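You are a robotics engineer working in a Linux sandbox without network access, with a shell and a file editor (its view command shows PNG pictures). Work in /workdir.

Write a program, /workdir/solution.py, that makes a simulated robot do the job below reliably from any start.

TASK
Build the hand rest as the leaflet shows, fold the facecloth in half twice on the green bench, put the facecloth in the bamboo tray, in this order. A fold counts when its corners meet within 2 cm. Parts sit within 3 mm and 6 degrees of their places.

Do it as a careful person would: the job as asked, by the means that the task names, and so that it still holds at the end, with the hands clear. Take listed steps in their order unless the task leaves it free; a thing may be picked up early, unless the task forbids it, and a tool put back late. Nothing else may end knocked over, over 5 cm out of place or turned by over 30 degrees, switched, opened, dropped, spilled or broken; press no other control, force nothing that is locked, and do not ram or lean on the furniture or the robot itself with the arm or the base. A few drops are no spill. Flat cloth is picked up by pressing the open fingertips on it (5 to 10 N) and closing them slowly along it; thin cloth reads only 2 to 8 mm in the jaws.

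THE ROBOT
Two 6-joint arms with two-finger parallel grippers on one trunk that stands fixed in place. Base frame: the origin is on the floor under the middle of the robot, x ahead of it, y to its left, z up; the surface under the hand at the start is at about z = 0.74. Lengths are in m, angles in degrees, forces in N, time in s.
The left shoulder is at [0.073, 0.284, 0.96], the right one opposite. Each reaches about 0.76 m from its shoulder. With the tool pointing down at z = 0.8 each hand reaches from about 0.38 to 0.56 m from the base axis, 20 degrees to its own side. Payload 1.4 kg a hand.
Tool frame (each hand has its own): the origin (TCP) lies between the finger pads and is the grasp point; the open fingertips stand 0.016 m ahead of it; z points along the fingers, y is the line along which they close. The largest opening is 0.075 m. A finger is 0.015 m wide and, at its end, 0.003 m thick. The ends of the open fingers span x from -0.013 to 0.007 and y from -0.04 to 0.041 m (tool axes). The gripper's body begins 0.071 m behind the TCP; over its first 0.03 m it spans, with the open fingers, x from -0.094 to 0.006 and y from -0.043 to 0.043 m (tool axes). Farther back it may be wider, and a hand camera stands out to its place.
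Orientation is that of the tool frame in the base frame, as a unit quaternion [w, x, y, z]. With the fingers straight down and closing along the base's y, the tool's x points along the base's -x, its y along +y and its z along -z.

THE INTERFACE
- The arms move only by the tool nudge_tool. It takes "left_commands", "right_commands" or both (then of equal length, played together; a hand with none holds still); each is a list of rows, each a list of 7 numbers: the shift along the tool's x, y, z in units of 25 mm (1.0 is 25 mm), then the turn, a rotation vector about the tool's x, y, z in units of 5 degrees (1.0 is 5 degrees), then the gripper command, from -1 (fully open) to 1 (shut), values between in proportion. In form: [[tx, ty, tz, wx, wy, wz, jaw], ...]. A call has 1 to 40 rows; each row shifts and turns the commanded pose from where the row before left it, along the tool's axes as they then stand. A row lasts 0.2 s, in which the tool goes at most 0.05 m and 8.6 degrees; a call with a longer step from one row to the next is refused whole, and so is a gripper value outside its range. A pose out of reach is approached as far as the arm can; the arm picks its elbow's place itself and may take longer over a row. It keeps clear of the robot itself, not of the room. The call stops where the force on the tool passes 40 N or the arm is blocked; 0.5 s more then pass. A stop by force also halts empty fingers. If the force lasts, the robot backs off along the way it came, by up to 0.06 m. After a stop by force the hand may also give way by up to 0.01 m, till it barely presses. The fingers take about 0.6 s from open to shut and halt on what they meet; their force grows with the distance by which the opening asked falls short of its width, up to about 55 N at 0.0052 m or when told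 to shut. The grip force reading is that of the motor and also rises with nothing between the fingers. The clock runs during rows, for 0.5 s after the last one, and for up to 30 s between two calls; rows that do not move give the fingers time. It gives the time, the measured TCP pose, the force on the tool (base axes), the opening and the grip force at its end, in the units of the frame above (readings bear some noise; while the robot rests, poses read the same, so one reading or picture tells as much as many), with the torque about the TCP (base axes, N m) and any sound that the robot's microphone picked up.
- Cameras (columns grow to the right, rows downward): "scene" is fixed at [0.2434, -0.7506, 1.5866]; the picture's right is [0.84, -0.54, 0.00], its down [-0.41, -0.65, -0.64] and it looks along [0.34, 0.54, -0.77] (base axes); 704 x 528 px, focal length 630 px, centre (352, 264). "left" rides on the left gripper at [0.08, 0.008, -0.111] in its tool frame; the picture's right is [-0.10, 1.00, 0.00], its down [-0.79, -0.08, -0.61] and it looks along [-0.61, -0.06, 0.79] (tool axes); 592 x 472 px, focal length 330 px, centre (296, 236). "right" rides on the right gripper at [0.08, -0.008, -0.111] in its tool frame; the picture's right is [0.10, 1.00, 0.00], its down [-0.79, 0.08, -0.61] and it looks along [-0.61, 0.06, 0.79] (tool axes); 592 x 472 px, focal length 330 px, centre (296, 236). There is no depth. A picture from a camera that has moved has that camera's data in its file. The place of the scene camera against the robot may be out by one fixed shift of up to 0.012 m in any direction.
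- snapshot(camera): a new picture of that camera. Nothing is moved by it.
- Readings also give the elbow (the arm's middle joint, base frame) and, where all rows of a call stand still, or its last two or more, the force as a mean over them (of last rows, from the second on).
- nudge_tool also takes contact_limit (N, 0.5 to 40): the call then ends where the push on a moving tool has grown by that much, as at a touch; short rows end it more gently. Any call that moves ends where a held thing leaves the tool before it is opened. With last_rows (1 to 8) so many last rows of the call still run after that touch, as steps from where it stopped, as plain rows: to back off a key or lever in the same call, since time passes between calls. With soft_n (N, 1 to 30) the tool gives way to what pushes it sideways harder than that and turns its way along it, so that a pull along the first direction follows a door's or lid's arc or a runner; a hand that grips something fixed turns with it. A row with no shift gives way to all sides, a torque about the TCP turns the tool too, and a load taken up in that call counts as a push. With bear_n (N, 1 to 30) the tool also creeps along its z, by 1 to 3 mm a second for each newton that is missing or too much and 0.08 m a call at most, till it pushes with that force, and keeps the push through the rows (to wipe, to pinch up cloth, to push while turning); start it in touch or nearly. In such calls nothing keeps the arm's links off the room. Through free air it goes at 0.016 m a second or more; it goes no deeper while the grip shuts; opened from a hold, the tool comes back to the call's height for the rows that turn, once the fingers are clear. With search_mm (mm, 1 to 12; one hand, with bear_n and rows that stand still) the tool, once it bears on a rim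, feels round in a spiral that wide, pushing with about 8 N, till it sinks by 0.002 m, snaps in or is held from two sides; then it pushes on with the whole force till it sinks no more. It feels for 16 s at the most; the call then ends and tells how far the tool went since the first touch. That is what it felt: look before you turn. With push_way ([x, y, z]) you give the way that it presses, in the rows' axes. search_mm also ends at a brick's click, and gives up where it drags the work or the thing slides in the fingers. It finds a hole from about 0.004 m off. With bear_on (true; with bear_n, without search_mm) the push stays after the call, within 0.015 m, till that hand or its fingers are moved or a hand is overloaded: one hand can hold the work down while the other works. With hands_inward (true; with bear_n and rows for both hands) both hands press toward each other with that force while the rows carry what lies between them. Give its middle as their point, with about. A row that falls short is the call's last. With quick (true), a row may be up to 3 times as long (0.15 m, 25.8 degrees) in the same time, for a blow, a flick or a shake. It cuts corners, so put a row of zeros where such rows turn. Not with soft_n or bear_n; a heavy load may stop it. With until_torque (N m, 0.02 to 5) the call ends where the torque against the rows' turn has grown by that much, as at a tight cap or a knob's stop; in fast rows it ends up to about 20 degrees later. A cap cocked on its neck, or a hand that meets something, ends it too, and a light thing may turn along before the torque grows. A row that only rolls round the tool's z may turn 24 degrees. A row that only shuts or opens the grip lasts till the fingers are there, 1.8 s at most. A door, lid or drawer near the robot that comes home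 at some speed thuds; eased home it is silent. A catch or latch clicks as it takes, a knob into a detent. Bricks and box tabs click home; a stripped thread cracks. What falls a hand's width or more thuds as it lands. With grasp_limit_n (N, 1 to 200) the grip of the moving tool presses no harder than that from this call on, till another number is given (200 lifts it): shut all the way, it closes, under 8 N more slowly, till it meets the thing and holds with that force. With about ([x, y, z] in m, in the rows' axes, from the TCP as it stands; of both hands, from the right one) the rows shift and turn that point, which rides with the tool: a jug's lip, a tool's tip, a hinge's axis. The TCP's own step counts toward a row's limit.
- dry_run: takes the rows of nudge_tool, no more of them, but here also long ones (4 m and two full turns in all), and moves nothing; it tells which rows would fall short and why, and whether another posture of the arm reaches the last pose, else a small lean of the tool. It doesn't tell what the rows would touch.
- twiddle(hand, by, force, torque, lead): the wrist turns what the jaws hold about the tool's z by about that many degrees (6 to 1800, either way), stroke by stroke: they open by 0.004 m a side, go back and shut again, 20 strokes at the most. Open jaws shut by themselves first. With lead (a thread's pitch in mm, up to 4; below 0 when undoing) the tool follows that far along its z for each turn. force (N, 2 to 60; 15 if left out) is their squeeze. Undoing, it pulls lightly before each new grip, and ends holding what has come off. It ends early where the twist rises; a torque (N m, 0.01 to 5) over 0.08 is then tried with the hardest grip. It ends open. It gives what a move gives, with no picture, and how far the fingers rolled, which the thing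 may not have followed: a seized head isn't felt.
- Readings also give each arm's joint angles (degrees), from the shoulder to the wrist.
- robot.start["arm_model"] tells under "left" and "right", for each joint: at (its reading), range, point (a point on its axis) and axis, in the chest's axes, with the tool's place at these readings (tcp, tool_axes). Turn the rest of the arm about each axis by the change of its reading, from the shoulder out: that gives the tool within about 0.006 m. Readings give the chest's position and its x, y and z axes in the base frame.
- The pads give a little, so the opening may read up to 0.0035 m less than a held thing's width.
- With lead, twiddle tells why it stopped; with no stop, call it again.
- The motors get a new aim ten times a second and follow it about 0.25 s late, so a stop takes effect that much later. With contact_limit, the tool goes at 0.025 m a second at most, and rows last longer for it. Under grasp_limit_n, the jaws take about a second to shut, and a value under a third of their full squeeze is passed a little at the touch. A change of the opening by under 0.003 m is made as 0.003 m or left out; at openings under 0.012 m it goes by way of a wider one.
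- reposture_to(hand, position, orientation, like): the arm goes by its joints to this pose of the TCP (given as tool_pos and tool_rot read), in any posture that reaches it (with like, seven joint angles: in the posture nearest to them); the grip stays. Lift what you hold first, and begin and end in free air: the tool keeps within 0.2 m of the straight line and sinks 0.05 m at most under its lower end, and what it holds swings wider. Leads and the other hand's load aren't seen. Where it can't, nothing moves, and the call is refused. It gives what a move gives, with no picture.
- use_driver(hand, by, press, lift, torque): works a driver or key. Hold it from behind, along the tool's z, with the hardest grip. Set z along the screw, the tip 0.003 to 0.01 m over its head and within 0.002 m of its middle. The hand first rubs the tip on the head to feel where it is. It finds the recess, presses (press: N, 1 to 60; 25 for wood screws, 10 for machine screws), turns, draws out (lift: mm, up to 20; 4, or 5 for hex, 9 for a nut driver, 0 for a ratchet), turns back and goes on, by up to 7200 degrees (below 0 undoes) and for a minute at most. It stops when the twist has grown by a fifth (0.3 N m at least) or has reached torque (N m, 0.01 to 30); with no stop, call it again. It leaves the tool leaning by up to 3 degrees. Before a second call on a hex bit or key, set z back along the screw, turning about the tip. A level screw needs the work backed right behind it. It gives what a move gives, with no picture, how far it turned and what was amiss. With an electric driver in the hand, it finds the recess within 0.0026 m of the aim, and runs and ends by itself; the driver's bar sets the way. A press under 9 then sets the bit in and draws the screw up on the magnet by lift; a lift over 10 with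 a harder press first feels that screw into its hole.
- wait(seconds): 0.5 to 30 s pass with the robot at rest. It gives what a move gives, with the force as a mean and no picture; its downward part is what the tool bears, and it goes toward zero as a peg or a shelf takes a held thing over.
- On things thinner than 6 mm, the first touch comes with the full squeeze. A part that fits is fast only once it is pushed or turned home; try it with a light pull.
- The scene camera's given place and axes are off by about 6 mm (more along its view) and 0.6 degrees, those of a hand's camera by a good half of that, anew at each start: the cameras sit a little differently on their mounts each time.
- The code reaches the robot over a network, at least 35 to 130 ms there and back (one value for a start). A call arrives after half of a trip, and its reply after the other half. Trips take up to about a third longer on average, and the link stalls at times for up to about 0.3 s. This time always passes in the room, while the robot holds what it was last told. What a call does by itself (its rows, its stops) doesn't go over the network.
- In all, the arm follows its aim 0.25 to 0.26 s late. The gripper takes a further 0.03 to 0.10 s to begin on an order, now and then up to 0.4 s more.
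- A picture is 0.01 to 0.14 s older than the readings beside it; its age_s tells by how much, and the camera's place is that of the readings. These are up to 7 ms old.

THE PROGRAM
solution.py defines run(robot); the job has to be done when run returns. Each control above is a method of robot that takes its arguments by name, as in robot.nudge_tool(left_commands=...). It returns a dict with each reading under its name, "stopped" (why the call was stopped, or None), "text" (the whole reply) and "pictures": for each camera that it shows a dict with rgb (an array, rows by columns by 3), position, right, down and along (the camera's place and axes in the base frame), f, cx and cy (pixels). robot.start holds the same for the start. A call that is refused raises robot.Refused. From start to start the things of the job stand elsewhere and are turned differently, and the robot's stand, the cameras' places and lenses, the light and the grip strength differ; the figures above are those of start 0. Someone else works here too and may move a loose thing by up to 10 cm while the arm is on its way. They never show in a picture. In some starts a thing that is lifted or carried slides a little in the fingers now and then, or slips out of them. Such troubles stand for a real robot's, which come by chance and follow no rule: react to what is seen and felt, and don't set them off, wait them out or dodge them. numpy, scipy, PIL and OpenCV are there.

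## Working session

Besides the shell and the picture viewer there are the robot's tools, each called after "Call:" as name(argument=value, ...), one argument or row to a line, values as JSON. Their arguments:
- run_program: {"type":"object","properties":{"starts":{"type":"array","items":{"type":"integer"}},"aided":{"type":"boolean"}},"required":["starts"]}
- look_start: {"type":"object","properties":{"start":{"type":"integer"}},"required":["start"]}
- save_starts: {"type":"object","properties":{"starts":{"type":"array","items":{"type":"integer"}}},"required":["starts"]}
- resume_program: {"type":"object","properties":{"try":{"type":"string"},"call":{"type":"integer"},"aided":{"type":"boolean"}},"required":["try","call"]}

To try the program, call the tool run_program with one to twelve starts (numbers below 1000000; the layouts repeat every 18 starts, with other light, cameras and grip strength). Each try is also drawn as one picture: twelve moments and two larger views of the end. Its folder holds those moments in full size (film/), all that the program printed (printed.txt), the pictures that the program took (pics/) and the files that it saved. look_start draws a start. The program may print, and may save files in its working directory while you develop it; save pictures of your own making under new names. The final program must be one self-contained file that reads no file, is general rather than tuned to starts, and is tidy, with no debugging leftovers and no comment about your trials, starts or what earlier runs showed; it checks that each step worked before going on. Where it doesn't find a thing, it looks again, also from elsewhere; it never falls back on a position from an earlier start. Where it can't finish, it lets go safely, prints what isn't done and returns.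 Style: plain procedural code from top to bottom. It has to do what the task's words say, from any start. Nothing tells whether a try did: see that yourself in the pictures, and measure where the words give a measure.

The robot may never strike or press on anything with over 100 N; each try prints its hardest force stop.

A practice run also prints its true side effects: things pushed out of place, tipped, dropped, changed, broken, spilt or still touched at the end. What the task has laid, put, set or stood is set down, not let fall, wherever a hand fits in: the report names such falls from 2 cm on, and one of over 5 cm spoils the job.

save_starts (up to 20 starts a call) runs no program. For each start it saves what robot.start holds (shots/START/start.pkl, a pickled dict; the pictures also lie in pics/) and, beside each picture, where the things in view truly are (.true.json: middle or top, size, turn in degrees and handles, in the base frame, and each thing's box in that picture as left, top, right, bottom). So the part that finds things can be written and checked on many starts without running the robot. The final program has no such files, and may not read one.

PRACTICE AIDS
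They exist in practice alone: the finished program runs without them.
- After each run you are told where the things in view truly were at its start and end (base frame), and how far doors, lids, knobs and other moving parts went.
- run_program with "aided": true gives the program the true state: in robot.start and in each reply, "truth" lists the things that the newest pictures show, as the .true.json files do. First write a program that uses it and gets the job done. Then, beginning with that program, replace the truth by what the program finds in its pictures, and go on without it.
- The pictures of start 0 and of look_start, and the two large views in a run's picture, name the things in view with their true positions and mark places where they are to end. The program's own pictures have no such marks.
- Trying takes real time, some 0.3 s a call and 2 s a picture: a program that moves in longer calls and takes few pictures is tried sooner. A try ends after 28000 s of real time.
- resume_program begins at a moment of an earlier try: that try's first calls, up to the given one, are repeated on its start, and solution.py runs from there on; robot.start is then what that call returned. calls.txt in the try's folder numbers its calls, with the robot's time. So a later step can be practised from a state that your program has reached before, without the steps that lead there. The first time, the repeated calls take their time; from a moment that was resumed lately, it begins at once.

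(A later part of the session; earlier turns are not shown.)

```bash
cd /workdir && sed -n 278,372p src/i_handle.py
```

```text
            break
        total += 15 * (np.linalg.norm(places - places[best], axis=2).max(1) < 0.035)
    log('target', places[best].mean(0)[:2], 'cost', round(cost[best]), 'of', round(cost.min()))  #dev
    return np.roll(places[best], ways[:, best].argmin(), 0)


def seize(hand, corner, inward, swings, leeway=10, grip=GRIPS[1], beside=None, toward=None):
    """Find a corner of the cloth from above and pinch it, trying each swing in turn.
    Gives by how much this hand saw it off the given place, or None if it holds nothing."""
    off = np.zeros(3)
    for swing, (force, steeper) in zip(swings, ((7, 0), (9, 3), (9, -2))):
        tried = dict(grip, tilt=grip["tilt"] + steeper)

        def plan():
            return plan_pinch(hand, corner + off, inward, swing, leeway, tried, None if beside is None else shifted(beside, off), toward)
        cost, T = plan()
        seen = outermost(hover(hand, T), corner + off, inward) if cost < 200 else None
        log('  seize', hand, round(cost), None if seen is None else mm(seen - corner)[:2])  #dev
        if seen is None:
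            break
        T, off = shifted(T, seen - corner - off), seen - corner
        if room_for(shifted(T, 0.017 * UP), grip["width"]) < 0.008 or slack(hand, T) < 3:
            cost, T = plan()
            log('  replanned', round(cost))  #dev
        if cost < 130:
            if pinch(hand, T, way(heading_of(inward) + swing), tried, force):
                return off
            let_go([hand], -inward, 0.0)
    return None


def stroke(hand, start, end):
    """Fingertip places and headings along a straight stroke over the bench."""
    points = [(start + s * (end - start)) * [1, 1, 0] + (BENCH_Z + 0.003) * UP for s in np.linspace(0, 1, 5)]
    return [(p, heading_of(p - S["arm"][hand]["base"])) for p in points]


def pull(hand, start, end):
    """Set the shut fingertips on the cloth and slide it along the bench."""
    park(other(hand))
    poses = [leaning(hand, *stop) for stop in stroke(hand, start, end)]
    travel(hand, leaning(hand, start + 0.07 * UP, heading_of(-poses[0][:3, 0])), width=0.0, speed=0.25)
    if touch(hand, poses[0]) is not None:
        press = (S["aim"][hand] - reading_for(hand, poses[0]))[2, 3] - 0.002
        glide({hand: [shifted(reading_for(hand, T), press * UP) for T in poses]}, 0.07)
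        log('  pulled', hand, mm(press * UP)[2], mm(tips(here(hand)) - end), S['now'][hand + '_contact_force'])  #dev
    rise(hand, 0.05)


def axes_of(corners):
    """The directions ahead and to the left along the sides of a four-cornered piece."""
    ahead, left = corners[1] + corners[2] - corners[0] - corners[3], corners[2] + corners[3] - corners[0] - corners[1]
    ahead = unit(unit(ahead) + np.cross(unit(left), UP))
    return ahead, np.cross(UP, ahead)


def in_order(corners, ahead=-20):
    """The corners as near right, far right, far left and near left."""
    return max((np.roll(corners, k, 0) for k in range(4)), key=lambda c: axes_of(c)[0] @ way(ahead))


def plan_pair(corners):
    """Cost of pinching the two near corners from the front, and the right hand's pose for it."""
    ahead, left = axes_of(corners)
    guess = leaning("right", corners[0] + INSET * left, heading_of(left), 20)
    first, T = plan_pinch("left", corners[3], unit(ahead - left), 45, beside=guess, toward=left)
    second, T = plan_pinch("right", corners[0], unit(ahead + left), -45, beside=T)
    log('pair', round(first), round(second), 'yaw', round(heading_of(ahead)))  #dev
    return first + second, T


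def seize_pair(corners, swings, beside, **options):
    """Pinch both near corners; gives by how much each hand saw its own off its place, or None with both hands empty.
    beside: where the second hand is going to be; options: how each hand is to pinch, in the order of the hands."""
    ahead, left = axes_of(corners)
    offs = {}
    park(list(options)[1])
    for hand in options:
        side, near = SIDES[hand]
        off = seize(hand, corners[near], unit(ahead - side * left), side * np.array(swings), beside=beside, **options[hand])
        if off is None:
            return let_go(list(offs), -ahead, 0.0)
        offs[hand], beside = off, shifted(here(hand), -off)
    return offs


def hang_and_lay(corners, square):
    """Lift the cloth by its near corners till it hangs free, and lay it out on the square."""
    offs = seize_pair(corners, (45, 0, -45), plan_pair(corners)[1], left={}, right={})
    if not offs:
        return
    ahead, left = axes_of(square)
    width = min(np.linalg.norm(corners[0] - corners[3]) + 0.01, SIDE) - 2 * INSET - 0.004
    rise, lay = {}, {}
    for hand, (side, _) in SIDES.items():
```

```bash
cd /workdir && cat src/h_cloth.py && cat exp/k54.py && cat exp/k53.py && cat dev.py
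```

```text
# ---------------------------------------------------------------- seeing the cloth and the free bench

CLOTH_Z = BENCH_Z + 0.004
MAP_LOW, MAP_HIGH, MAP_STEP = np.array([-0.05, -0.55]), np.array([0.95, 0.95]), 0.0025
UNSEEN, OTHER, GREEN, PINK = range(4)


def colours(view):
    """Each pixel's class: the bench's green, the cloth's pink or something else."""
    red, yellow, _ = np.moveaxis(tints(view["smooth"]), -1, 0)
    green = (red < -0.05) & (yellow - red > 0.21)
    pink = (red > 0.14) & (red - 1.6 * yellow > 0.14)
    classes = np.select([pink, green], [PINK, GREEN], OTHER).astype(np.uint8)
    paint_boxes(classes, view, part_boxes(), OTHER)
    return classes * view["free"]


def chart(view, z=CLOTH_Z):
    """The picture's classes laid out on the bench."""
    _, pixels, seen = top_view(view, z, MAP_LOW, MAP_HIGH, MAP_STEP)
    return sample(colours(view), pixels, nearest=True) * seen


def cells(points):
    """The chart's column and row for places on the bench."""
    return ((np.asarray(points)[..., :2] - MAP_LOW) / MAP_STEP)[..., ::-1]


def places(columns_rows, z=CLOTH_Z):
    xy = MAP_LOW + MAP_STEP * np.asarray(columns_rows, float)[..., ::-1]
    return np.concatenate([xy, np.full_like(xy[..., :1], z)], -1)


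def disc(radius):
    return cv2.getStructuringElement(cv2.MORPH_ELLIPSE, (2 * int(round(radius / MAP_STEP)) + 1,) * 2)


def cloth_in(classes):
    """The cloth in a chart: its cells, outline, area and middle, and the places where it runs out of sight."""
    pink = cv2.morphologyEx((classes == PINK).astype(np.uint8), cv2.MORPH_CLOSE, disc(0.0025))
    contours = cv2.findContours(pink, cv2.RETR_EXTERNAL, cv2.CHAIN_APPROX_NONE)[0]
    contour = max(contours, key=cv2.contourArea, default=None)
    if contour is None or cv2.contourArea(contour) * MAP_STEP ** 2 < 0.003:
        return None
    mask = cv2.drawContours(np.zeros_like(pink), [contour], 0, 1, -1)
    outline = places(contour[:, 0])
    hidden = sample(cv2.dilate((classes == UNSEEN).astype(np.uint8), disc(0.005)), contour[:, 0], nearest=True) > 0
    return dict(mask=mask, outline=outline, area=mask.sum() * MAP_STEP ** 2, hidden=outline[hidden],
                middle=places(np.argwhere(mask).mean(0)[::-1]))


def lookout(hand, target, avoid=None):
    """A high pose from which the camera sees the bench round target as steeply and as freely as may be."""
    base, options = S["arm"][hand]["base"], []
    for swing in range(-90, 91, 30):
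        for pitch in range(-30, 31, 10):
            for roll in range(-30, 31, 10):
                R = down_pose([0, 0, 0], heading_of(target - base) + swing, pitch, roll)
                ray = apply(R @ S["mount"][hand], unit([0, -0.27, 1])) - (R @ S["mount"][hand])[:3, 3]
                for distance in (0.55, 0.48):
                    T = shifted(R, target - distance * ray - (R @ S["mount"][hand])[:3, 3])
                    cost = np.degrees(np.arccos(-ray[2])) + 150 * (0.55 - distance) + 0.05 * abs(swing)
                    cost += 20 * max(0, 6 - slack(hand, T)) + 500 * max(0, 0.2 - T[0, 3])
                    if avoid is not None:
                        cost += max(0, 60 - np.degrees(np.linalg.norm(offset(avoid, T)[3:])))
                    options.append((cost, T))
    return min(options, key=lambda option: option[0])[1]


def meet_tray(hand):
    """Calibrate the second hand on the tray, as far as it gets a good view of it."""
    for T in (vantage(hand, tray()[:3, 3], 0.40), lookout(hand, tray()[:3, 3]), vantage(hand, tray()[:3, 3], 0.46, 25)):
        travel(hand, T, width=MAX_OPENING, speed=0.25)
        view = look(hand)
        fit = see_tray(view, part_boxes(), need=0.8, tries=80)
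        log('meet', hand, round(fit['share'], 2), fit['count'])  #dev
        note_bench(chart(view))
        if fit["good"]:
            return note_bamboo(view)


def nearest_hand(p):
    return min(HANDS, key=lambda hand: np.linalg.norm(p - S["arm"][hand]["base"]))


def survey(target=None):
    """Look from above, and elsewhere if need be, till the whole cloth is seen; gives the cloth."""
    spots = [np.array([x, y, CLOTH_Z]) for x, y in ((0.45, 0.2), (0.3, 0.55), (0.45, -0.15), (0.6, 0.45), (0.3, -0.5))]
    classes, T, cloth, hand = None, None, None, None
    for _ in range(7):
        if target is None:
            guess = cloth_in(chart(view_of(S["robot"].snapshot(camera="scene")["pictures"]["scene"]))) if len(spots) == 5 else None
            spots = [guess["middle"]] * bool(guess) + spots if guess else spots
            target, classes = spots.pop(0), None
        if classes is None and (hand is None or hand != nearest_hand(target)):
            hand = nearest_hand(target)
            park(other(hand))
        T = lookout(hand, target, T)
        travel(hand, T, width=MAX_OPENING, speed=0.25)
        view = look(hand)
        see_tray(view, part_boxes(), need=0.8)
        new = chart(view)
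        note_bench(new)
        cloth = cloth_in(new)
        classes = new if classes is None or (cloth and not len(cloth["hidden"])) else np.where(classes == UNSEEN, new, classes)
        cloth = cloth_in(classes)
        log('  survey', hand, cloth and (round(float(cloth['area']), 4), len(cloth['hidden']), cloth['middle'][:2]))  #dev
        if cloth and len(cloth["hidden"]) < 4:
            break
        target = cloth and (cloth["middle"] + cloth["hidden"].mean(0)) / 2
    if not cloth:
        raise Unfinished("the facecloth was not found")
    S["cloth"] = cloth
    return cloth


def note_bench(classes):
    """Add a chart to what is known of the bench, and find what stands on it besides the tray."""
    S["bench"] = np.maximum(S["bench"], np.minimum(classes, GREEN))
    free = cv2.morphologyEx((S["bench"] == GREEN).astype(np.uint8), cv2.MORPH_CLOSE, disc(0.008))
    S["free"] = cv2.morphologyEx(free, cv2.MORPH_OPEN, disc(0.012))
    rest = np.zeros_like(free)
    if S["free"].any():
        cv2.fillConvexPoly(rest, cv2.convexHull(cv2.findNonZero(S["free"])), 1)
    S["free"] = cv2.morphologyEx(S["free"] | rest & (S["bench"] == UNSEEN), cv2.MORPH_CLOSE, disc(0.008))
    corners = apply(tray(), ring(np.add(TRAY_SIZE[:2], 0.09), 0.02, 0)[0])
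    cv2.fillConvexPoly(rest, np.round(cells(corners)).astype(np.int32), 0)
    rest[:int(cells([0.3, 0])[1])] = 0
    rest = cv2.morphologyEx(rest * (S["bench"] == OTHER) * (1 - free), cv2.MORPH_OPEN, disc(0.015))
    S["distance"] = cv2.distanceTransform(1 - rest, cv2.DIST_L2, 3) * MAP_STEP


def corners_of(cloth, arm=0.03):
    """The outline's corners in turn: place, inward direction, angle and index on the outline."""
    outline = walk(np.vstack([cloth["outline"], cloth["outline"][:1]]), 0.002)[0]
    outline = ndimage.gaussian_filter1d(outline, 1.0, axis=0, mode="wrap")
    if np.cross(outline, np.roll(outline, -1, 0))[:, 2].sum() < 0:
        outline = outline[::-1]
    n = int(arm / 0.002)
    ahead, back = np.roll(outline, -n, 0) - outline, np.roll(outline, n, 0) - outline
    angles = np.degrees(np.arctan2(np.cross(ahead, back)[:, 2], (ahead * back).sum(1))) % 360
    peaks = np.flatnonzero((angles == ndimage.minimum_filter1d(angles, 2 * n, mode="wrap")) & (angles < 150))
    return outline, [dict(p=outline[k], inward=unit(unit(ahead[k]) + unit(back[k])), angle=angles[k], index=k) for k in peaks]


def sharp_corner(view, p):
    """The square corner of the cloth near p in this picture, where its two straight edges meet; None if there is none."""
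    cloth = cloth_in(chart(view))
    if not cloth:
        return None
    outline, corners = corners_of(cloth)
    seen = np.linalg.norm(outline[:, None] - np.vstack([cloth["hidden"], [9, 9, 9]]), axis=2).min(1) > 0.004
    for corner in sorted(corners, key=lambda c: np.linalg.norm(c["p"] - p)):
        lines = []
        for sign in (1, -1):
            k = (corner["index"] + sign * np.arange(5, 35)) % len(outline)
            arc = outline[k[np.cumprod(seen[k]) > 0]]
            if len(arc) >= 8:
                along = np.linalg.svd(arc - arc.mean(0))[2][0]
                lines.append((arc.mean(0), along * np.sign(along @ (arc[-1] - arc[0]))))
        if len(lines) == 2 and abs(lines[0][1] @ lines[1][1]) < 0.6 and np.linalg.norm(corner["p"] - p) < 0.05:
            (a, u), (b, v) = lines
            s = np.linalg.solve(np.column_stack([u, -v])[:2], (b - a)[:2])[0]
            return dict(corner, p=a + s * u, inward=unit(u + v))
    return None
exec(open('/workdir/dev.py').read())
from scipy.stats import theilslopes
def measure(view, ahead, tip):
    cl=cloth_in(chart(view)); 
    F=frame(turn(UP,heading_of(ahead)),tip*[1,1,0]+CLOTH_Z*UP)
    o=apply(inverse(F),cl['outline']); eye=apply(inverse(F),view['T'][:3,3])
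    plain=np.linalg.norm(cl["outline"][:,None]-np.vstack([cl["hidden"],[9,9,9]]),axis=2).min(1)>0.002
    res=[]
    for sign,ys in ((-1,np.arange(0.0,0.10,0.005)),(1,np.arange(-0.01,0.06,0.005))):
        pts=[]
        for y in ys:
            ks=np.flatnonzero(abs(o[:,1]-y)<0.002)
            if len(ks):
                k=ks[(sign*o[ks,0]).argmax()]
                if plain[k]: pts.append(o[k])
        pts=np.array(pts)
        if len(pts)<4: res.append((np.nan,np.nan,len(pts))); continue
        m,b=theilslopes(pts[:,0],pts[:,1],method='joint')[:2]; res.append((b,np.degrees(np.arctan(m)),len(pts)))
    return res,eye,cl,F
for run,ss in (('034','0,3,8,12,19,22,33'),('036','56,57,58,60,62,68')):
  for s in ss.split(','):
    d=f'/workdir/runs/{run}_start{s}'; fs=sorted(glob.glob(d+'/snap_*'))
    if run=='034':
        k=[i for i,f in enumerate(fs) if 'scene_laid' in f and 'left_find' in fs[min(i+1,len(fs)-1)]][1]
        L=[f for f in fs[k:k+9] if 'right_find' in f]
    else: L=[f for f in fs if 'land_second' in f][:6]; k=fs.index(L[0])-1
    r,v=recall([f for f in fs[:k] if 'hover' in f][-1]); ahead,left=axes_of(box_of(S['cloth']))
    C=np.array(things(load(fs[k-1]),'facecloth')[0]['own_corners']); o=np.argsort(-C[:,0]); o=np.r_[o[:2][np.argsort(C[o[:2],2])],o[2:][np.argsort(C[o[2:],2])]]
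    E=np.array(things(load([f for f in fs[k:] if 'scene_folded' in f][0]),'facecloth')[0]['own_corners'])[o]; E=(E-E[0])@ahead*1000
    out=[]
    for f in L[-3:]:
        r,v=recall(f); tip=tips(here('right')); (a,b),eye,cl,F=measure(v,ahead,tip)
        al=np.arctan2(eye[0]-a[0],eye[2]); rr=0.014
        D=b[0]-a[0]-rr*(np.tan(al)+1/np.cos(al)-np.pi/2)
        out.append('z%2d far%4.0f/%3.0f rear%4.0f/%3.0f D%4.0f'%((tip[2]-CLOTH_Z)*1000,b[0]*1000,b[1],a[0]*1000,a[1],D*1000))
    print(run,s.ljust(2),' | '.join(out),'=> d %d outer %d inner %d'%tuple(E[1:]))
exec(open('/workdir/dev.py').read())
ims=[];labels=[]
for s in sys.argv[2].split(','):
    d=f'/workdir/runs/{sys.argv[1]}_start{s}'
    fs=sorted(glob.glob(d+'/snap_*'))
    k=[i for i,f in enumerate(fs) if 'land_second' in f]
    out=[]; o=None
    for n,f in enumerate([fs[k[0]-2]]+[fs[i] for i in k][:6]+[f for f in fs[k[-1]:] if 'scene_over' in f or 'scene_folded' in f][:2]):
        r,v=recall(f); c=things(r,'facecloth')
        if not c: continue
        C=np.array(c[0]['own_corners'])
        if o is None: o=np.argsort(-C[:,0]); o=np.r_[o[:2][np.argsort(C[o[:2],2])],o[2:][np.argsort(C[o[2:],2])]]
        out.append(f.split('_')[-1][:3]+' F%d,%d'%tuple(C[o[0],:2]*1000)+' N%d,%d,%d'%tuple((C[o[2]]-C[o[0]])*1000))
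        if 'land_second' in f and n<4 and len(sys.argv)>3 and s in sys.argv[3].split(','): ims.append(r['pic']['rgb'][::-1,::-1].copy()); labels.append(s)
    print(s,'|'.join(out))
if ims: sheet(ims,'/workdir/pics/a.png',3,0.6,labels)
import glob, pickle, json, sys, os
src=''.join(open(f).read() for f in sorted(glob.glob('/workdir/src/[a-y]_*.py')))
exec(compile(src,'lib','exec'))
np.set_printoptions(precision=4, suppress=True, linewidth=200)
def load(f): return pickle.load(open(f,'rb'))
def start(s): return load(f'/workdir/shots/{s}/start.pkl')
class _R: pass
_r=_R(); _r.start=start(0); begin(_r); start_filter(_r.start)
def sheet(ims, path, cols=3, scale=1.0, labels=None):
    h=max(i.shape[0] for i in ims); w=max(i.shape[1] for i in ims)
    rows=(len(ims)+cols-1)//cols
    M=np.zeros((rows*h,cols*w,3),np.uint8)
    for k,i in enumerate(ims):
        if i.ndim==2: i=np.dstack([i]*3)
        M[(k//cols)*h:(k//cols)*h+i.shape[0],(k%cols)*w:(k%cols)*w+i.shape[1]]=i
        if labels: cv2.putText(M,str(labels[k]),((k%cols)*w+4,(k//cols)*h+int(14/scale)),cv2.FONT_HERSHEY_SIMPLEX,0.45/scale,(255,255,0),max(1,int(1/scale)))
    if scale!=1: M=cv2.resize(M,None,fx=scale,fy=scale,interpolation=cv2.INTER_AREA if scale<1 else cv2.INTER_CUBIC)
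    cv2.imwrite(path,M[...,::-1])
def tframe(t): return frame(turn(UP,t['yaw']), t['centre'])
def things(r,name): return [t for t in r['truth'] if t['name']==name and 'centre' in t]
def rview(r):
    S['now']=r['now']
    return view_of(r['pic']) if r['cam']=='scene' else hand_view(r['cam'],r['pic'])
def restart(s):
    st=start(s) if isinstance(s,int) else s
    _r.start=st; begin(_r); start_filter(st)
def draw(v, items, k=2, rows=None, mask=False):
    im=cv2.resize(v['rgb'],None,fx=k,fy=k,interpolation=cv2.INTER_CUBIC)
    if mask:
        cs,_=cv2.findContours(cv2.resize(v['free'],None,fx=k,fy=k,interpolation=cv2.INTER_NEAREST),cv2.RETR_LIST,cv2.CHAIN_APPROX_NONE); cv2.drawContours(im,cs,-1,(255,0,255),1)
    for it in items:
        X,u,a,b=seen_edges(v,it[0],it[1],it[2] if len(it)>2 else [])
        for q in u: cv2.circle(im,tuple(np.round(((q+0.5)*k-0.5)*16).astype(int)),int(16*max(1,k/2)),it[3] if len(it)>3 else (0,60,255),-1,cv2.LINE_AA,4)
    return im[:int(rows*k)] if rows else im
NAME={'brass leg':'leg','walnut bridge':'bridge','wrist cushion':'cushion'}
def calls(d):
    out=[]
    with open(d+'/calls.pkl','rb') as f:
        try:
            while True: out.append(pickle.load(f))
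        except EOFError: return out
def recall(f):
    """restore the program's state at a snapshot and give the view"""
    r=load(f); S['fingers seen']=dict(left=True,right=True); S.update(r['S']); S['truth']=r['truth']
    if isinstance(S.get('built'),list): S['built']=dict(enumerate(S['built']))
    return r,rview(r)
def log(*a): pass
def mm(x): return (np.array(x)*[1000,1000,1000,57.3,57.3,57.3][:len(x)]).round(1)
def in_tray(k): return []
def off_truth(*a): return ''
def show(*a): pass
S.update(loose=[],glimpsed=[],mistaken=[],built={},bamboo={})
```

```bash
cd /workdir && cat src/g_build.py
```

```text
# ---------------------------------------------------------------- the hand rest

GRIP_HEIGHT = dict(leg=0.010, bridge=0.0025, cushion=0.0045)
BRIDGE = 2


def locate_tray(hand, guesses, load=None):
    """Look where the tray is thought to be, and round about, till all of it is seen; calibrate the hand on it."""
    spots = list(guesses) + [np.array([x, y * np.sign(S["arm"][hand]["base"][1]), BENCH_Z])
                             for x, y in ((0.42, 0.3), (0.42, 0.05), (0.35, 0.5), (0.55, 0.2))]
    for _ in range(8):
        if not spots:
            break
        travel(hand, vantage(hand, spots.pop(0), 0.40), load, MAX_OPENING if load is None else None)
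        view = look(hand)
        fit = search_tray(view)
        log('locate', hand, fit['share'], fit['count'], fit['T'][:3, 3])  #dev
        if fit["share"] > 0.78 and fit["count"] > (250 if S["built"] else 330):
            moved = offset(tray(), fit["T"])
            if not S["bamboo"] or hand in S["bamboo"] or np.linalg.norm(moved[:2]) > 0.06 or abs(moved[5]) > 0.2:
                loosen(TRAY, np.eye(3), 0.0)
                S["x"][TRAY] = [*fit["T"][:2, 3], np.radians(heading_of(fit["T"][:3, 0]))]
            if see_tray(view, part_boxes(), fit["T"])["good"]:
                if hand not in S["bamboo"]:
                    note_bamboo(view)
                if hand in S["bamboo"]:
                    return view
        if fit["share"] > 0.7 and len(guesses) < 4:
            guesses = [*guesses, fit["T"][:3, 3]]
            spots.insert(0, fit["T"][:3, 3] + 0.03 * way(120 * len(guesses)))
    raise Unfinished("the tray was not found")


def find_tray(start):
    """First finding of the tray, beginning with what the pictures at the start suggest."""
    views = [hand_view(hand, start["pictures"][hand]) for hand in HANDS] + [view_of(start["pictures"]["scene"])]
    fit = max((search_tray(view) for view in views), key=lambda fit: fit["merit"] + fit["count"] / 3000)
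    hand = min(HANDS, key=lambda h: np.linalg.norm(fit["T"][:3, 3] - S["arm"][h]["base"]))
    park(other(hand))
    return locate_tray(hand, [fit["T"][:3, 3]])


def tray_view(hand, more=()):
    """A picture from where the hand is, set right by the tray; None if the tray is not where it was."""
    view = look(hand)
    fit = see_tray(view, part_boxes() + list(more))
    log('  tray', round(fit['share'], 2), fit['count'])  #dev
    return view if fit["good"] or fit["count"] < 60 else None


def overview(hand, swing=0.0, aside=(0, 0, 0), distance=0.36, more=()):
    if hand in S["bamboo"]:
        travel(hand, vantage(hand, tray()[:3, 3] + aside, distance, swing), width=MAX_OPENING)
        view = tray_view(hand, more)
        if view:
            return view
    return locate_tray(hand, [tray()[:3, 3]])


def alike(a, b, within=0.012):
    return a["kind"] == b["kind"] and np.linalg.norm(a["T"][:3, 3] - b["T"][:3, 3]) < within


def on_tray(part):
    return bool((np.abs(part["T"][:2, 3]) < np.array(TRAY_SIZE[:2]) / 2).all())


def believable(part):
    """What looks like a part off the tray counts once it is seen from two sides; nothing counts that near looks have belied twice."""
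    twice = any(alike(part, old, 0.008) and np.linalg.norm(part["eye"] - old["eye"]) > 0.06 for old in S["glimpsed"])
    S["glimpsed"].append(dict(part))
    return (on_tray(part) or twice) and sum(alike(part, gone) for gone in S["mistaken"]) < 2


def note_parts(view):
    """Bring the list of loose parts up to date with a picture."""
    built = [(tray() @ part["T"], SIZE[part["kind"]]) for part in S["built"].values()]
    for kind in SIZE:
        found = list(filter(believable, [dict(kind=kind, T=inverse(tray()) @ T, eye=view["T"][:3, 3]) for T in find_parts(view, kind, built)]))
        missed = [part for part in S["loose"] if part["kind"] == kind and not any(alike(part, new, 0.035) for new in found)]
        left = sum(seat[0] == kind for index, seat in enumerate(SEATS) if index not in S["built"])
        S["loose"] = [part for part in S["loose"] if part["kind"] != kind] + sorted(found + missed, key=on_tray, reverse=True)[:left]
    log('  loose', [(p['kind'][0], mm(p['T'][:3, 3]).tolist(), round(float(p['T'][2, 2]), 1)) for p in S['loose']])  #dev


def loose_parts(hand, kind):
    """The known loose parts of this kind; while parts are missing, look for them from several sides."""
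    looks = [(30, (0, 0, 0)), (-30, (0, 0, 0)), (35, 0.13 * way(-90)), (-35, 0.13 * way(90)), (0, 0.14 * way(180)), (0, 0.12 * way(0))]
    for count, (swing, aside) in enumerate(looks + [(None, None)]):
        parts = [part for part in S["loose"] if part["kind"] == kind]
        if parts and (count >= 2 or len(S["loose"]) + len(S["built"]) == len(SEATS)):
            return parts
        if swing is None:
            raise Unfinished("no loose %s was found" % kind)
        if count == 3:
            S["mistaken"].clear()
        note_parts(overview(hand, swing, aside))


def seat_pose(index):
    """Where a part is to sit; a cushion's place goes by the bridge as it was last seen."""
    kind, middle, _ = SEATS[index]
    if kind == "cushion" and BRIDGE in S["built"]:
        return tray() @ S["built"][BRIDGE]["T"] @ frame(np.eye(3), np.subtract(middle, SEATS[BRIDGE][1]))
    return tray() @ frame(np.eye(3), middle)


def likes(kind, T):
    """The poses that look the same as T and leave the part's y axis level."""
    if kind != "leg":
        return [T @ frame(turn(UP, yaw), 0) for yaw in (0, 180)]
    axis = T[:3, 2] * np.sign(T[2, 2] or 1)
    if axis[2] > 0.9:
        return [frame(np.column_stack([np.cross(y, axis), y, axis]), T[:3, 3])
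                for y in (unit(np.cross(axis, way(yaw))) for yaw in range(0, 360, 15))]
    return [frame(np.column_stack([np.cross(y, z), y, z]), T[:3, 3])
            for z in (axis, -axis) for y in (unit(np.cross(UP, axis)), unit(np.cross(axis, UP)))]


def grip_on(kind, pitch):
    """The tool's pose in the frame of a part that it holds."""
    T = down_pose([0, 0, GRIP_HEIGHT[kind] + 0.012 * (abs(pitch) > 45)], 0, pitch)
    return shifted(T, 0.002 * T[:3, 0] - (0.008 - 0.002 * (kind == "leg")) * T[:3, 2])


def jaws_for(kind):
    return min(SIZE[kind][1] + 0.022, MAX_OPENING)


def awkwardness(hand, T, width, boxes):
    """Cost of working at a pose: little reach or room left, a leaning tool, little of the tray in view."""
    lean = np.degrees(np.arccos(np.clip(-T[2, 2], -1, 1)))
    if lean > 66:
        return 1e4
    reach = min(slack(hand, T), slack(hand, shifted(T, 0.05 * UP)) + 2)
    if reach < -10:
        return 1e3 - reach
    room = clearance(apply(T, gripper_points(width)), boxes)
    c = apply(inverse(T @ S["mount"][hand]) @ tray(), TRAY_EDGES["p"][::6])
    u, v = (c[:, :2] / np.maximum(c[:, 2:], 0.01)).T
    seen = ((np.abs(u) < 0.88) & (v > -0.7) & (v < 0.4 * np.abs(u) - 0.1)).mean()
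    return 15 * max(0, 9 - reach) + 3e4 * max(0, 0.002 - room) + lean / 2 + 0.05 * abs(joints(hand, T)[0][5]) + 40 * max(0, 0.4 - seen)


def plan_grip(hand, part, index):
    """The grip that best suits both taking the part and seating it: cost, the tool in the part's frame, the part."""
    kind, boxes, plans = part["kind"], obstacles(part), []
    T = tray() @ part["T"]
    for pitch in range(-25, 36, 5) if abs(T[2, 2]) > 0.9 else [-65, -60, -55, -50, 50, 55, 60, 65]:
        grip = grip_on(kind, pitch)
        put = min(awkwardness(hand, G @ grip, SIZE[kind][1] + 0.012, boxes) for G in likes(kind, seat_pose(index)))
        plans += [(put + awkwardness(hand, P @ grip, jaws_for(kind), boxes), inverse(T) @ P @ grip, part) for P in likes(kind, T)]
    return min(plans, key=lambda plan: plan[0])


def follow_part(hand, part):
    """Look at a loose part from near by; False if it is no longer there."""
    view = tray_view(hand)
    if not view:
        return False
    doubt = spread(0.003, 0.003, 0.002, 2, 2, 3) if part.get("perched") else spread(0.004, 0.004, 0.0005, 0.3, 0.3, 3)
    fit = fit_part(view, part["kind"], tray() @ part["T"], doubt, part_boxes(part))
    log('  part', round(fit['share'], 2), fit['count'], round(fit['colour'], 2), mm(offset(tray() @ part['T'], fit['T'])), off_truth(part['kind'], fit['T']))  #dev
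    if fit["good"]:
        part["T"] = inverse(tray()) @ fit["T"]
    else:
        S["mistaken"].append(part)
    return fit["good"]


def forget(part):
    S["loose"] = [known for known in S["loose"] if known is not part]


def holding(hand, kind):
    return SIZE[kind][1] - 0.009 < opening(hand) < SIZE[kind][1] + 0.004


def take_part(hand, part, grip):
    """Pick a part up; gives its pose in the tool's frame, or None if it was gone or is not held."""
    kind = part["kind"]
    goal = lambda height=0.0: shifted(tray() @ part["T"] @ grip, height * UP)
    travel(hand, goal(0.05), width=jaws_for(kind))
    there = follow_part(hand, part)
    if there:
        correct(hand, goal(0.03))
        there = not correct(hand, goal())["stopped"]
        settle(hand, goal(), 0.002)
        there = there and follow_part(hand, part)
    forget(part)
    if there:
        settle(hand, goal(), 0.003)
        held = inverse(here(hand)) @ tray() @ part["T"]
        squared = Rotation.from_rotvec(np.cross(held[:3, :3] @ grip[:3, 1], [0, 1, 0])).as_matrix()
        set_jaws(hand, 0.0, 4)
        show('closed', hand)  #dev
        if holding(hand, kind):
            return frame(squared @ held[:3, :3], held[:3, 3] * [1, 0, 1])
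        set_jaws(hand, jaws_for(kind), 3)
    go(hand, shifted(here(hand), 0.06 * UP), speed=0.1)
    return None


def in_hand(view, kind, held):
    """How the part lies in the fingers, and whether it has slid from where it was held."""
    tool, T = view["tool"], view["tool"] @ held
    edges = edges_of(kind, min(1.0, (opening(view["hand"]) + 0.0013) / SIZE[kind][1]))
    near = fit_edges(view, edges, T, in_axes(held[:3, :3], spread(0.001, 0.001, 0.001, 0.5, 0.7, 0.5)), scales=SCALES[2:])
    far = best_fit(view, edges, T, in_axes(held[:3, :3], spread(0.007, 0.001, 0.007, 0.5, 8, 0.5)), (), 8, 0.95, (-0.5, 0.5, -1, 1))
    worth = [fit["share"] + colour_match(view, kind, fit["T"], []) for fit in (near, far)]
    slid = near["share"] < 0.65 and far["share"] > 0.7 and (worth[1] > worth[0] + 0.25 or far["share"] > max(0.93, near["share"] + 0.4))
    log('  hand', [(round(f['share'], 2), f['count'], round(w, 2), mm(np.kron(np.eye(2), held[:3, :3]) @ offset(T, f['T']))[[0, 2, 4]].tolist()) for f, w in zip((near, far), worth)], 'SLID' * int(slid), off_truth(kind, (far if slid else near)['T']))  #dev
    return inverse(tool) @ (far if slid else near)["T"], slid


def see_bridge(view, blockers):
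    """Bring the seated bridge's pose up to date, for it has some play on its legs."""
    bridge, seat = S["built"][BRIDGE], seat_pose(BRIDGE)
    fit = best_fit(view, edges_of("bridge"), tray() @ bridge["T"], spread(0.001, 0.001, 0.0005, 0.2, 0.2, 0.4), blockers + part_boxes(bridge))
    log('  bridge', round(fit['share'], 2), fit['count'], mm(offset(seat, fit['T'])), off_truth('bridge', fit['T']))  #dev
    if fit["share"] > 0.6 and fit["count"] > 30 and np.linalg.norm(offset(seat, fit["T"])[:3]) < 0.005:
        bridge["T"] = inverse(tray()) @ fit["T"]


def seat_part(hand, index, held):
    """Carry the part to its place and sink it in; True if it was felt to go home, None if it left the fingers on the way."""
    kind, _, depth = SEATS[index]
    if held[2, 2] > 0:
        held = held @ frame(turn([1, 0, 0], 180), 0)
    spin = inverse(seat_pose(index)) @ min(likes(kind, seat_pose(index)), key=lambda G: awkwardness(
        hand, G @ inverse(held), SIZE[kind][1] + 0.012, obstacles()))
    taken = held
    goal = lambda gap: shifted(seat_pose(index) @ spin @ inverse(held), (depth + gap) * UP)
    travel(hand, goal(0.016), apply(held, SURFACE[kind][::3]), speed=0.13)
    for attempt in range(4):
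        for gap in (0.011, 0.007, 0.004):
            if not holding(hand, kind):
                return None
            view = tray_view(hand, [(here(hand) @ held, SIZE[kind])])
            if not view:
                view = locate_tray(hand, [tray()[:3, 3]], apply(held, SURFACE[kind][::3]))
                travel(hand, goal(0.016), apply(held, SURFACE[kind][::3]), speed=0.13)
                continue
            held, slid = in_hand(view, kind, taken)
            taken = held if slid else taken
            if kind == "cushion":
                see_bridge(view, [(view["tool"] @ held, SIZE[kind])])
            correct(hand, goal(gap))
        for _ in range(4):
            if np.linalg.norm((here(hand) @ held)[:2, 3] - seat_pose(index)[:2, 3]) > 0.0007:
                correct(hand, goal(0.003))
        log('  over', mm(offset(seat_pose(index) @ spin, here(hand) @ held)))  #dev
        if np.linalg.norm((here(hand) @ held)[:2, 3] - seat_pose(index)[:2, 3]) > 0.004 and attempt < 3:
            continue
        if attempt % 2 == 0:
            move(hand, shifted(S["aim"][hand], -(depth + 0.022) * UP), speed=0.03)
        else:
            play({hand: [S["aim"][hand]] * 5}, bear_n=12, search_mm=4, push_way=list(map(float, -pose(hand)[2, :3])))
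        high = (here(hand) @ held)[2, 3] - seat_pose(index)[2, 3]
        show('pressed', hand); log('  high', round(high * 1000, 1), mm(offset(seat_pose(index) @ spin, here(hand) @ held)))  #dev
        ease_off(hand)
        show('eased', hand)  #dev
        if high < max(0.25 * depth, 0.002) or attempt == 3:
            return bool(high < max(0.25 * depth, 0.002))
        rise(hand, depth + 0.012 - high)


def misfit(view, index):
    """By how much the part's outline lies off its place in the picture (None if little of it is seen), and its pose."""
    kind, seat = SEATS[index][0], seat_pose(index)
    others = [(shifted(B, -0.0015 * UP), size) for B, size in part_boxes() if np.linalg.norm(B[:3, 3] - seat[:3, 3]) > 0.01]
    others += [(tray() @ frame(np.eye(3), TRAY_BOXES[0][0]), TRAY_BOXES[0][1])]
    fit = fit_part(view, kind, seat, spread(0.003, 0.003, 0.003, 2.5, 2.5, 2), others)
    X, u, across, _ = seen_edges(view, edges_of(kind), fit["T"], others)
    if len(X) < 30:
        return None, fit["T"]
    shift = ((u - project(view, apply(seat @ inverse(fit["T"]), X))) * across).sum(1)
    off = np.percentile(np.abs(shift) * np.linalg.norm(X - view["T"][:3, 3], axis=1) / view["f"], 90)
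    log('  sits', index, round(fit['share'], 2), fit['count'], round(fit['colour'], 2), mm(offset(seat, fit['T'])), 'off', round(off * 1000, 1), in_tray(kind))  #dev
    return off if fit["share"] > 0.6 and (fit["colour"] > 0.2 or fit["share"] > 0.8) else np.inf, fit["T"]


def inspect(hand, indices):
    """Look at these parts from the side of the rest; one that two pictures show out of place counts as loose again."""
    seat = seat_pose(BRIDGE)
    swing = wrap(heading_of(seat[:3, 1]) - heading_of(seat[:3, 3] - S["arm"][hand]["base"]), 180)
    swing = float(np.clip(swing, -45, 45))
    doubted = {index: [] for index in indices}
    for turned in (swing, 0.4 * swing - 25 * np.sign(swing or 1), 0.7 * swing):
        view = overview(hand, turned, 0.8 * (seat[:3, 3] - tray()[:3, 3]), 0.28)
        if max(S["built"]) > BRIDGE:
            see_bridge(view, [])
        for index in list(doubted):
            off, T = misfit(view, index)
            if off is not None:
                doubted[index].append((off, T))
                if off < (0.0036 if S["built"][index]["home"] else 0.0017):
                    del doubted[index]
        if all(len(sightings) >= 2 for sightings in doubted.values()):
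            break
    for index, sightings in doubted.items():
        if sightings:
            off, T = min(sightings, key=lambda sighting: sighting[0])
            part = S["built"].pop(index)
            if np.isfinite(off):
                S["loose"].append(dict(part, T=inverse(tray()) @ T, perched=True))
    return view


def build_hand_rest(hand):
    for _ in range(14):
        missing = [index for index in range(len(SEATS)) if index not in S["built"]]
        if not missing:
            return
        index, kind = missing[0], SEATS[missing[0]][0]
        parts = loose_parts(hand, kind)
        parts = [part for part in parts if part.get("perched")] or parts
        cost, grip, part = min((plan_grip(hand, part, index) for part in parts), key=lambda plan: plan[0])
        log('=====', index, kind, hand, round(cost), mm(part['T'][:3, 3]), 'lean', np.degrees(np.arccos(min(1, -grip[2, 2]))).round())  #dev
        if cost > 1000:
            forget(part)
            continue
        held = take_part(hand, part, grip)
        if held is not None:
            home = seat_part(hand, index, held)
            set_jaws(hand, SIZE[kind][1] + 0.014, 3)
            rise(hand, 0.05)
            if home is not None:
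                S["built"][index] = dict(kind=kind, T=inverse(tray()) @ seat_pose(index), home=home)
                loosen(TRAY, np.diag([0.001, 0.001, 0.007]) ** 2)
                inspect(hand, [k for k in S["built"] if SEATS[k][0] == kind])
        if index not in S["built"] and not any(part.get("perched") for part in S["loose"]):
            note_parts(overview(hand))
    raise Unfinished("the hand rest is not complete")
```

```bash
cd /workdir && grep -v "TRUTH" runs/036_start55/log.txt | cut -c1-230 | head -70
```

```text
[   0.0] GROUP B
[  12.8] locate right 0.7733806371688843 338 [ 0.4144 -0.1806  0.7429]
[  16.6] locate right 0.9154812693595886 421 [ 0.411  -0.1806  0.7475]
[  16.6]   loose [('l', [40.6, -116.1, 30.9], 1.0), ('l', [-48.8, -115.0, 30.8], 1.0), ('c', [-55.5, -52.3, 7.5], 1.0)]
[  23.6]   tray 0.93 337
[  23.6]   loose [('l', [40.5, -115.5, 30.9], 1.0), ('l', [-49.0, -115.0, 31.3], 1.0), ('c', [-55.8, -51.4, 7.5], 1.0), ('c', [56.9, -51.5, 8.1], 1.0)]
[  29.1]   tray 0.95 315
[  29.1]   loose [('l', [40.8, -114.9, 30.6], 1.0), ('l', [-48.5, -115.2, 30.6], 1.0), ('c', [-55.9, -52.2, 7.7], 1.0), ('c', [56.9, -51.5, 8.1], 1.0)]
[  29.1] ===== 0 leg right 10 [ -48.5 -115.2   30.6] lean 0.0
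[  36.5]   tray 0.89 299
[  36.5]   part 0.97 103 0.88 [-0.8 -0.7  0.   0.  -0.1  0.2] err [ 0.3  0.3 -0.3]
[  39.8]   tray 0.83 256
[  39.8]   part 0.95 105 0.82 [-1.4 -0.3 -0.   0.  -0.1 -0.1] err [-1.1  0.5 -0.4]
[  42.5] closed     r p=[ 0.4343 -0.3099  0.7969] err=[1.1 0.5 2.7] rot=[ 0.5  0.  -0.3] F=[-0.4, 0.7, 1.7] open=0.0227 ff=56.4 stop=None
[  48.2]   tray 0.89 249
[  48.2]   hand [(0.94, 44, 1.79, [-0.6, -0.7, 0.2]), (0.94, 44, 1.8, [-0.5, -0.9, 0.3])]  err [ 1.  -0.1 -0.2]
[  49.8]   tray 0.88 230
[  49.8]   hand [(0.94, 44, 1.75, [-0.5, -0.9, 0.3]), (0.95, 44, 1.76, [0.2, -1.9, -0.1])]  err [ 0.7 -0.9 -0.2]
[  51.4]   tray 0.87 225
[  51.4]   hand [(0.95, 45, 1.87, [-0.5, -0.8, 0.3]), (0.95, 45, 1.87, [0.1, -1.7, 0.0])]  err [ 0.5 -0.3 -0.8]
[  52.9]   over [-0.1  0.4 18.9 -0.  -0.  -0.3]
[  55.3] pressed    r p=[ 0.3271 -0.1051  0.7961] err=[ 0.2 -0.4 18.4] rot=[-0.2 -0.1 -0. ] F=[-0.5, -0.9, 11.1] open=0.0227 ff=56.0 stop=None
[  55.3]   high -0.8 [-0.2  0.3 -0.8 -0.   0.  -0.4]
[  56.4] eased      r p=[ 0.3266 -0.1059  0.7972] err=[0. 0. 0.] rot=[0. 0. 0.] F=[1.0, 0.6, 0.3] open=0.0227 ff=56.5 stop=stopped in row 3 (right hand): the force on the tool changed by as much as was asked; the commanded pose no
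[  63.7]   tray 0.96 205
[  63.7]   sits 0 0.92 73 0.93 [ 0.2  0.3 -0.4  0.6 -0.4  0. ] off 0.3 [([-71.0, 110.8, 31.0], 88, 0), ([40.1, -116.1, 31.0], 0, 0)]
[  66.0]   tray 0.97 309
[  66.0]   loose [('l', [40.5, -115.5, 31.0], 1.0), ('c', [56.2, -51.6, 8.1], 1.0), ('c', [-56.0, -51.5, 7.7], 1.0)]
[  71.5]   tray 0.94 316
[  71.5]   loose [('l', [40.9, -115.0, 30.6], 1.0), ('c', [56.2, -51.6, 8.1], 1.0), ('c', [-56.0, -51.5, 7.7], 1.0)]
[  71.5] ===== 1 leg right 14 [  40.9 -115.    30.6] lean 0.0
[  79.0]   tray 0.9 292
[  79.0]   part 0.92 103 0.94 [-0.5 -0.5 -0.2 -0.   0.1 -0.5] err [ 0.1  0.8 -0.6]
[  82.4]   tray 0.85 219
[  82.4]   part 0.92 103 0.98 [-0.3  0.1 -0.1 -0.   0.1  0.4] err [-0.1  0.9 -0.7]
[  85.2] closed     r p=[ 0.5175 -0.28    0.797 ] err=[0.5 1.4 2.5] rot=[ 0.4 -0.  -0.1] F=[-1.2, -0.9, 1.1] open=0.0227 ff=55.8 stop=None
[  89.7]   tray 0.96 106
[  89.7]   hand [(0.98, 48, 1.68, [0.2, -0.4, 0.3]), (0.96, 49, 1.69, [1.0, -1.4, -0.1])]  err [ 0.8 -0.7 -1.1]
[  91.2]   tray 0.99 96
[  91.2]   hand [(0.93, 48, 1.67, [0.2, -0.4, 0.3]), (0.93, 48, 1.66, [0.6, -0.8, 0.4])]  err [ 0.6  0.1 -1.1]
[  92.8]   tray 0.99 95
[  92.8]   hand [(0.97, 48, 1.73, [0.2, -0.4, 0.3]), (0.97, 49, 1.72, [0.7, -1.0, 0.2])]  err [ 0.6 -0.7 -1.2]
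[  96.9]   over [-0.1 -0.7 16.8 -0.2  0.   0.1]
[  99.4] pressed    r p=[ 0.4656 -0.0586  0.7957] err=[-0.2  0.6 16.4] rot=[ 0.4 -0.   0.1] F=[1.2, 2.1, 6.6] open=0.0227 ff=56.3 stop=None
[  99.4]   high -2.1 [-0.   0.1 -2.1 -0.  -0.2  0.2]
[ 100.4] eased      r p=[ 0.4656 -0.0588  0.7969] err=[0. 0. 0.] rot=[0. 0. 0.] F=[1.1, 0.1, 0.7] open=0.0227 ff=56.3 stop=stopped in row 2 (right hand): the force on the tool changed by as much as was asked; the commanded pose no
[ 105.5]   tray 0.97 165
[ 105.5]   sits 0 0.95 73 0.93 [ 0.1  0.1 -0.6  0.7 -0.6 -0.1] off 0.5 [([-71.0, 110.8, 31.0], 88, 0), ([69.6, 111.5, 31.0], -31, 0)]
[ 105.5]   sits 1 0.94 72 0.84 [ 0.2  0.6 -1.6  0.7 -0.2  0.1] off 0.7 [([-71.0, 110.8, 31.0], 88, 0), ([69.6, 111.5, 31.0], -31, 0)]
[ 107.8]   tray 0.97 286
[ 107.8]   loose [('c', [56.5, -51.7, 8.1], 1.0), ('c', [-56.1, -51.6, 7.7], 1.0)]
[ 112.4]   tray 0.96 303
[ 112.4]   loose [('c', [-56.0, -52.1, 7.5], 1.0), ('c', [56.5, -51.7, 8.1], 1.0)]
[ 117.5]   tray 0.92 369
[ 117.5]   loose [('c', [55.7, -52.0, 8.0], 1.0), ('c', [-56.1, -51.9, 7.3], 1.0)]
[ 122.9]   tray 0.89 291
[ 122.9]   loose [('c', [56.8, -51.6, 7.9], 1.0), ('c', [-56.1, -51.9, 7.4], 1.0)]
[ 127.0]   tray 0.94 362
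[ 127.0]   loose [('c', [-55.4, -51.9, 8.2], 1.0), ('c', [56.8, -51.6, 7.9], 1.0)]
[ 132.1]   tray 0.98 193
[ 132.1]   loose [('c', [57.0, -51.9, 7.8], 1.0), ('c', [-55.4, -51.9, 8.2], 1.0)]
[ 132.1] FAILED no loose bridge was found
```

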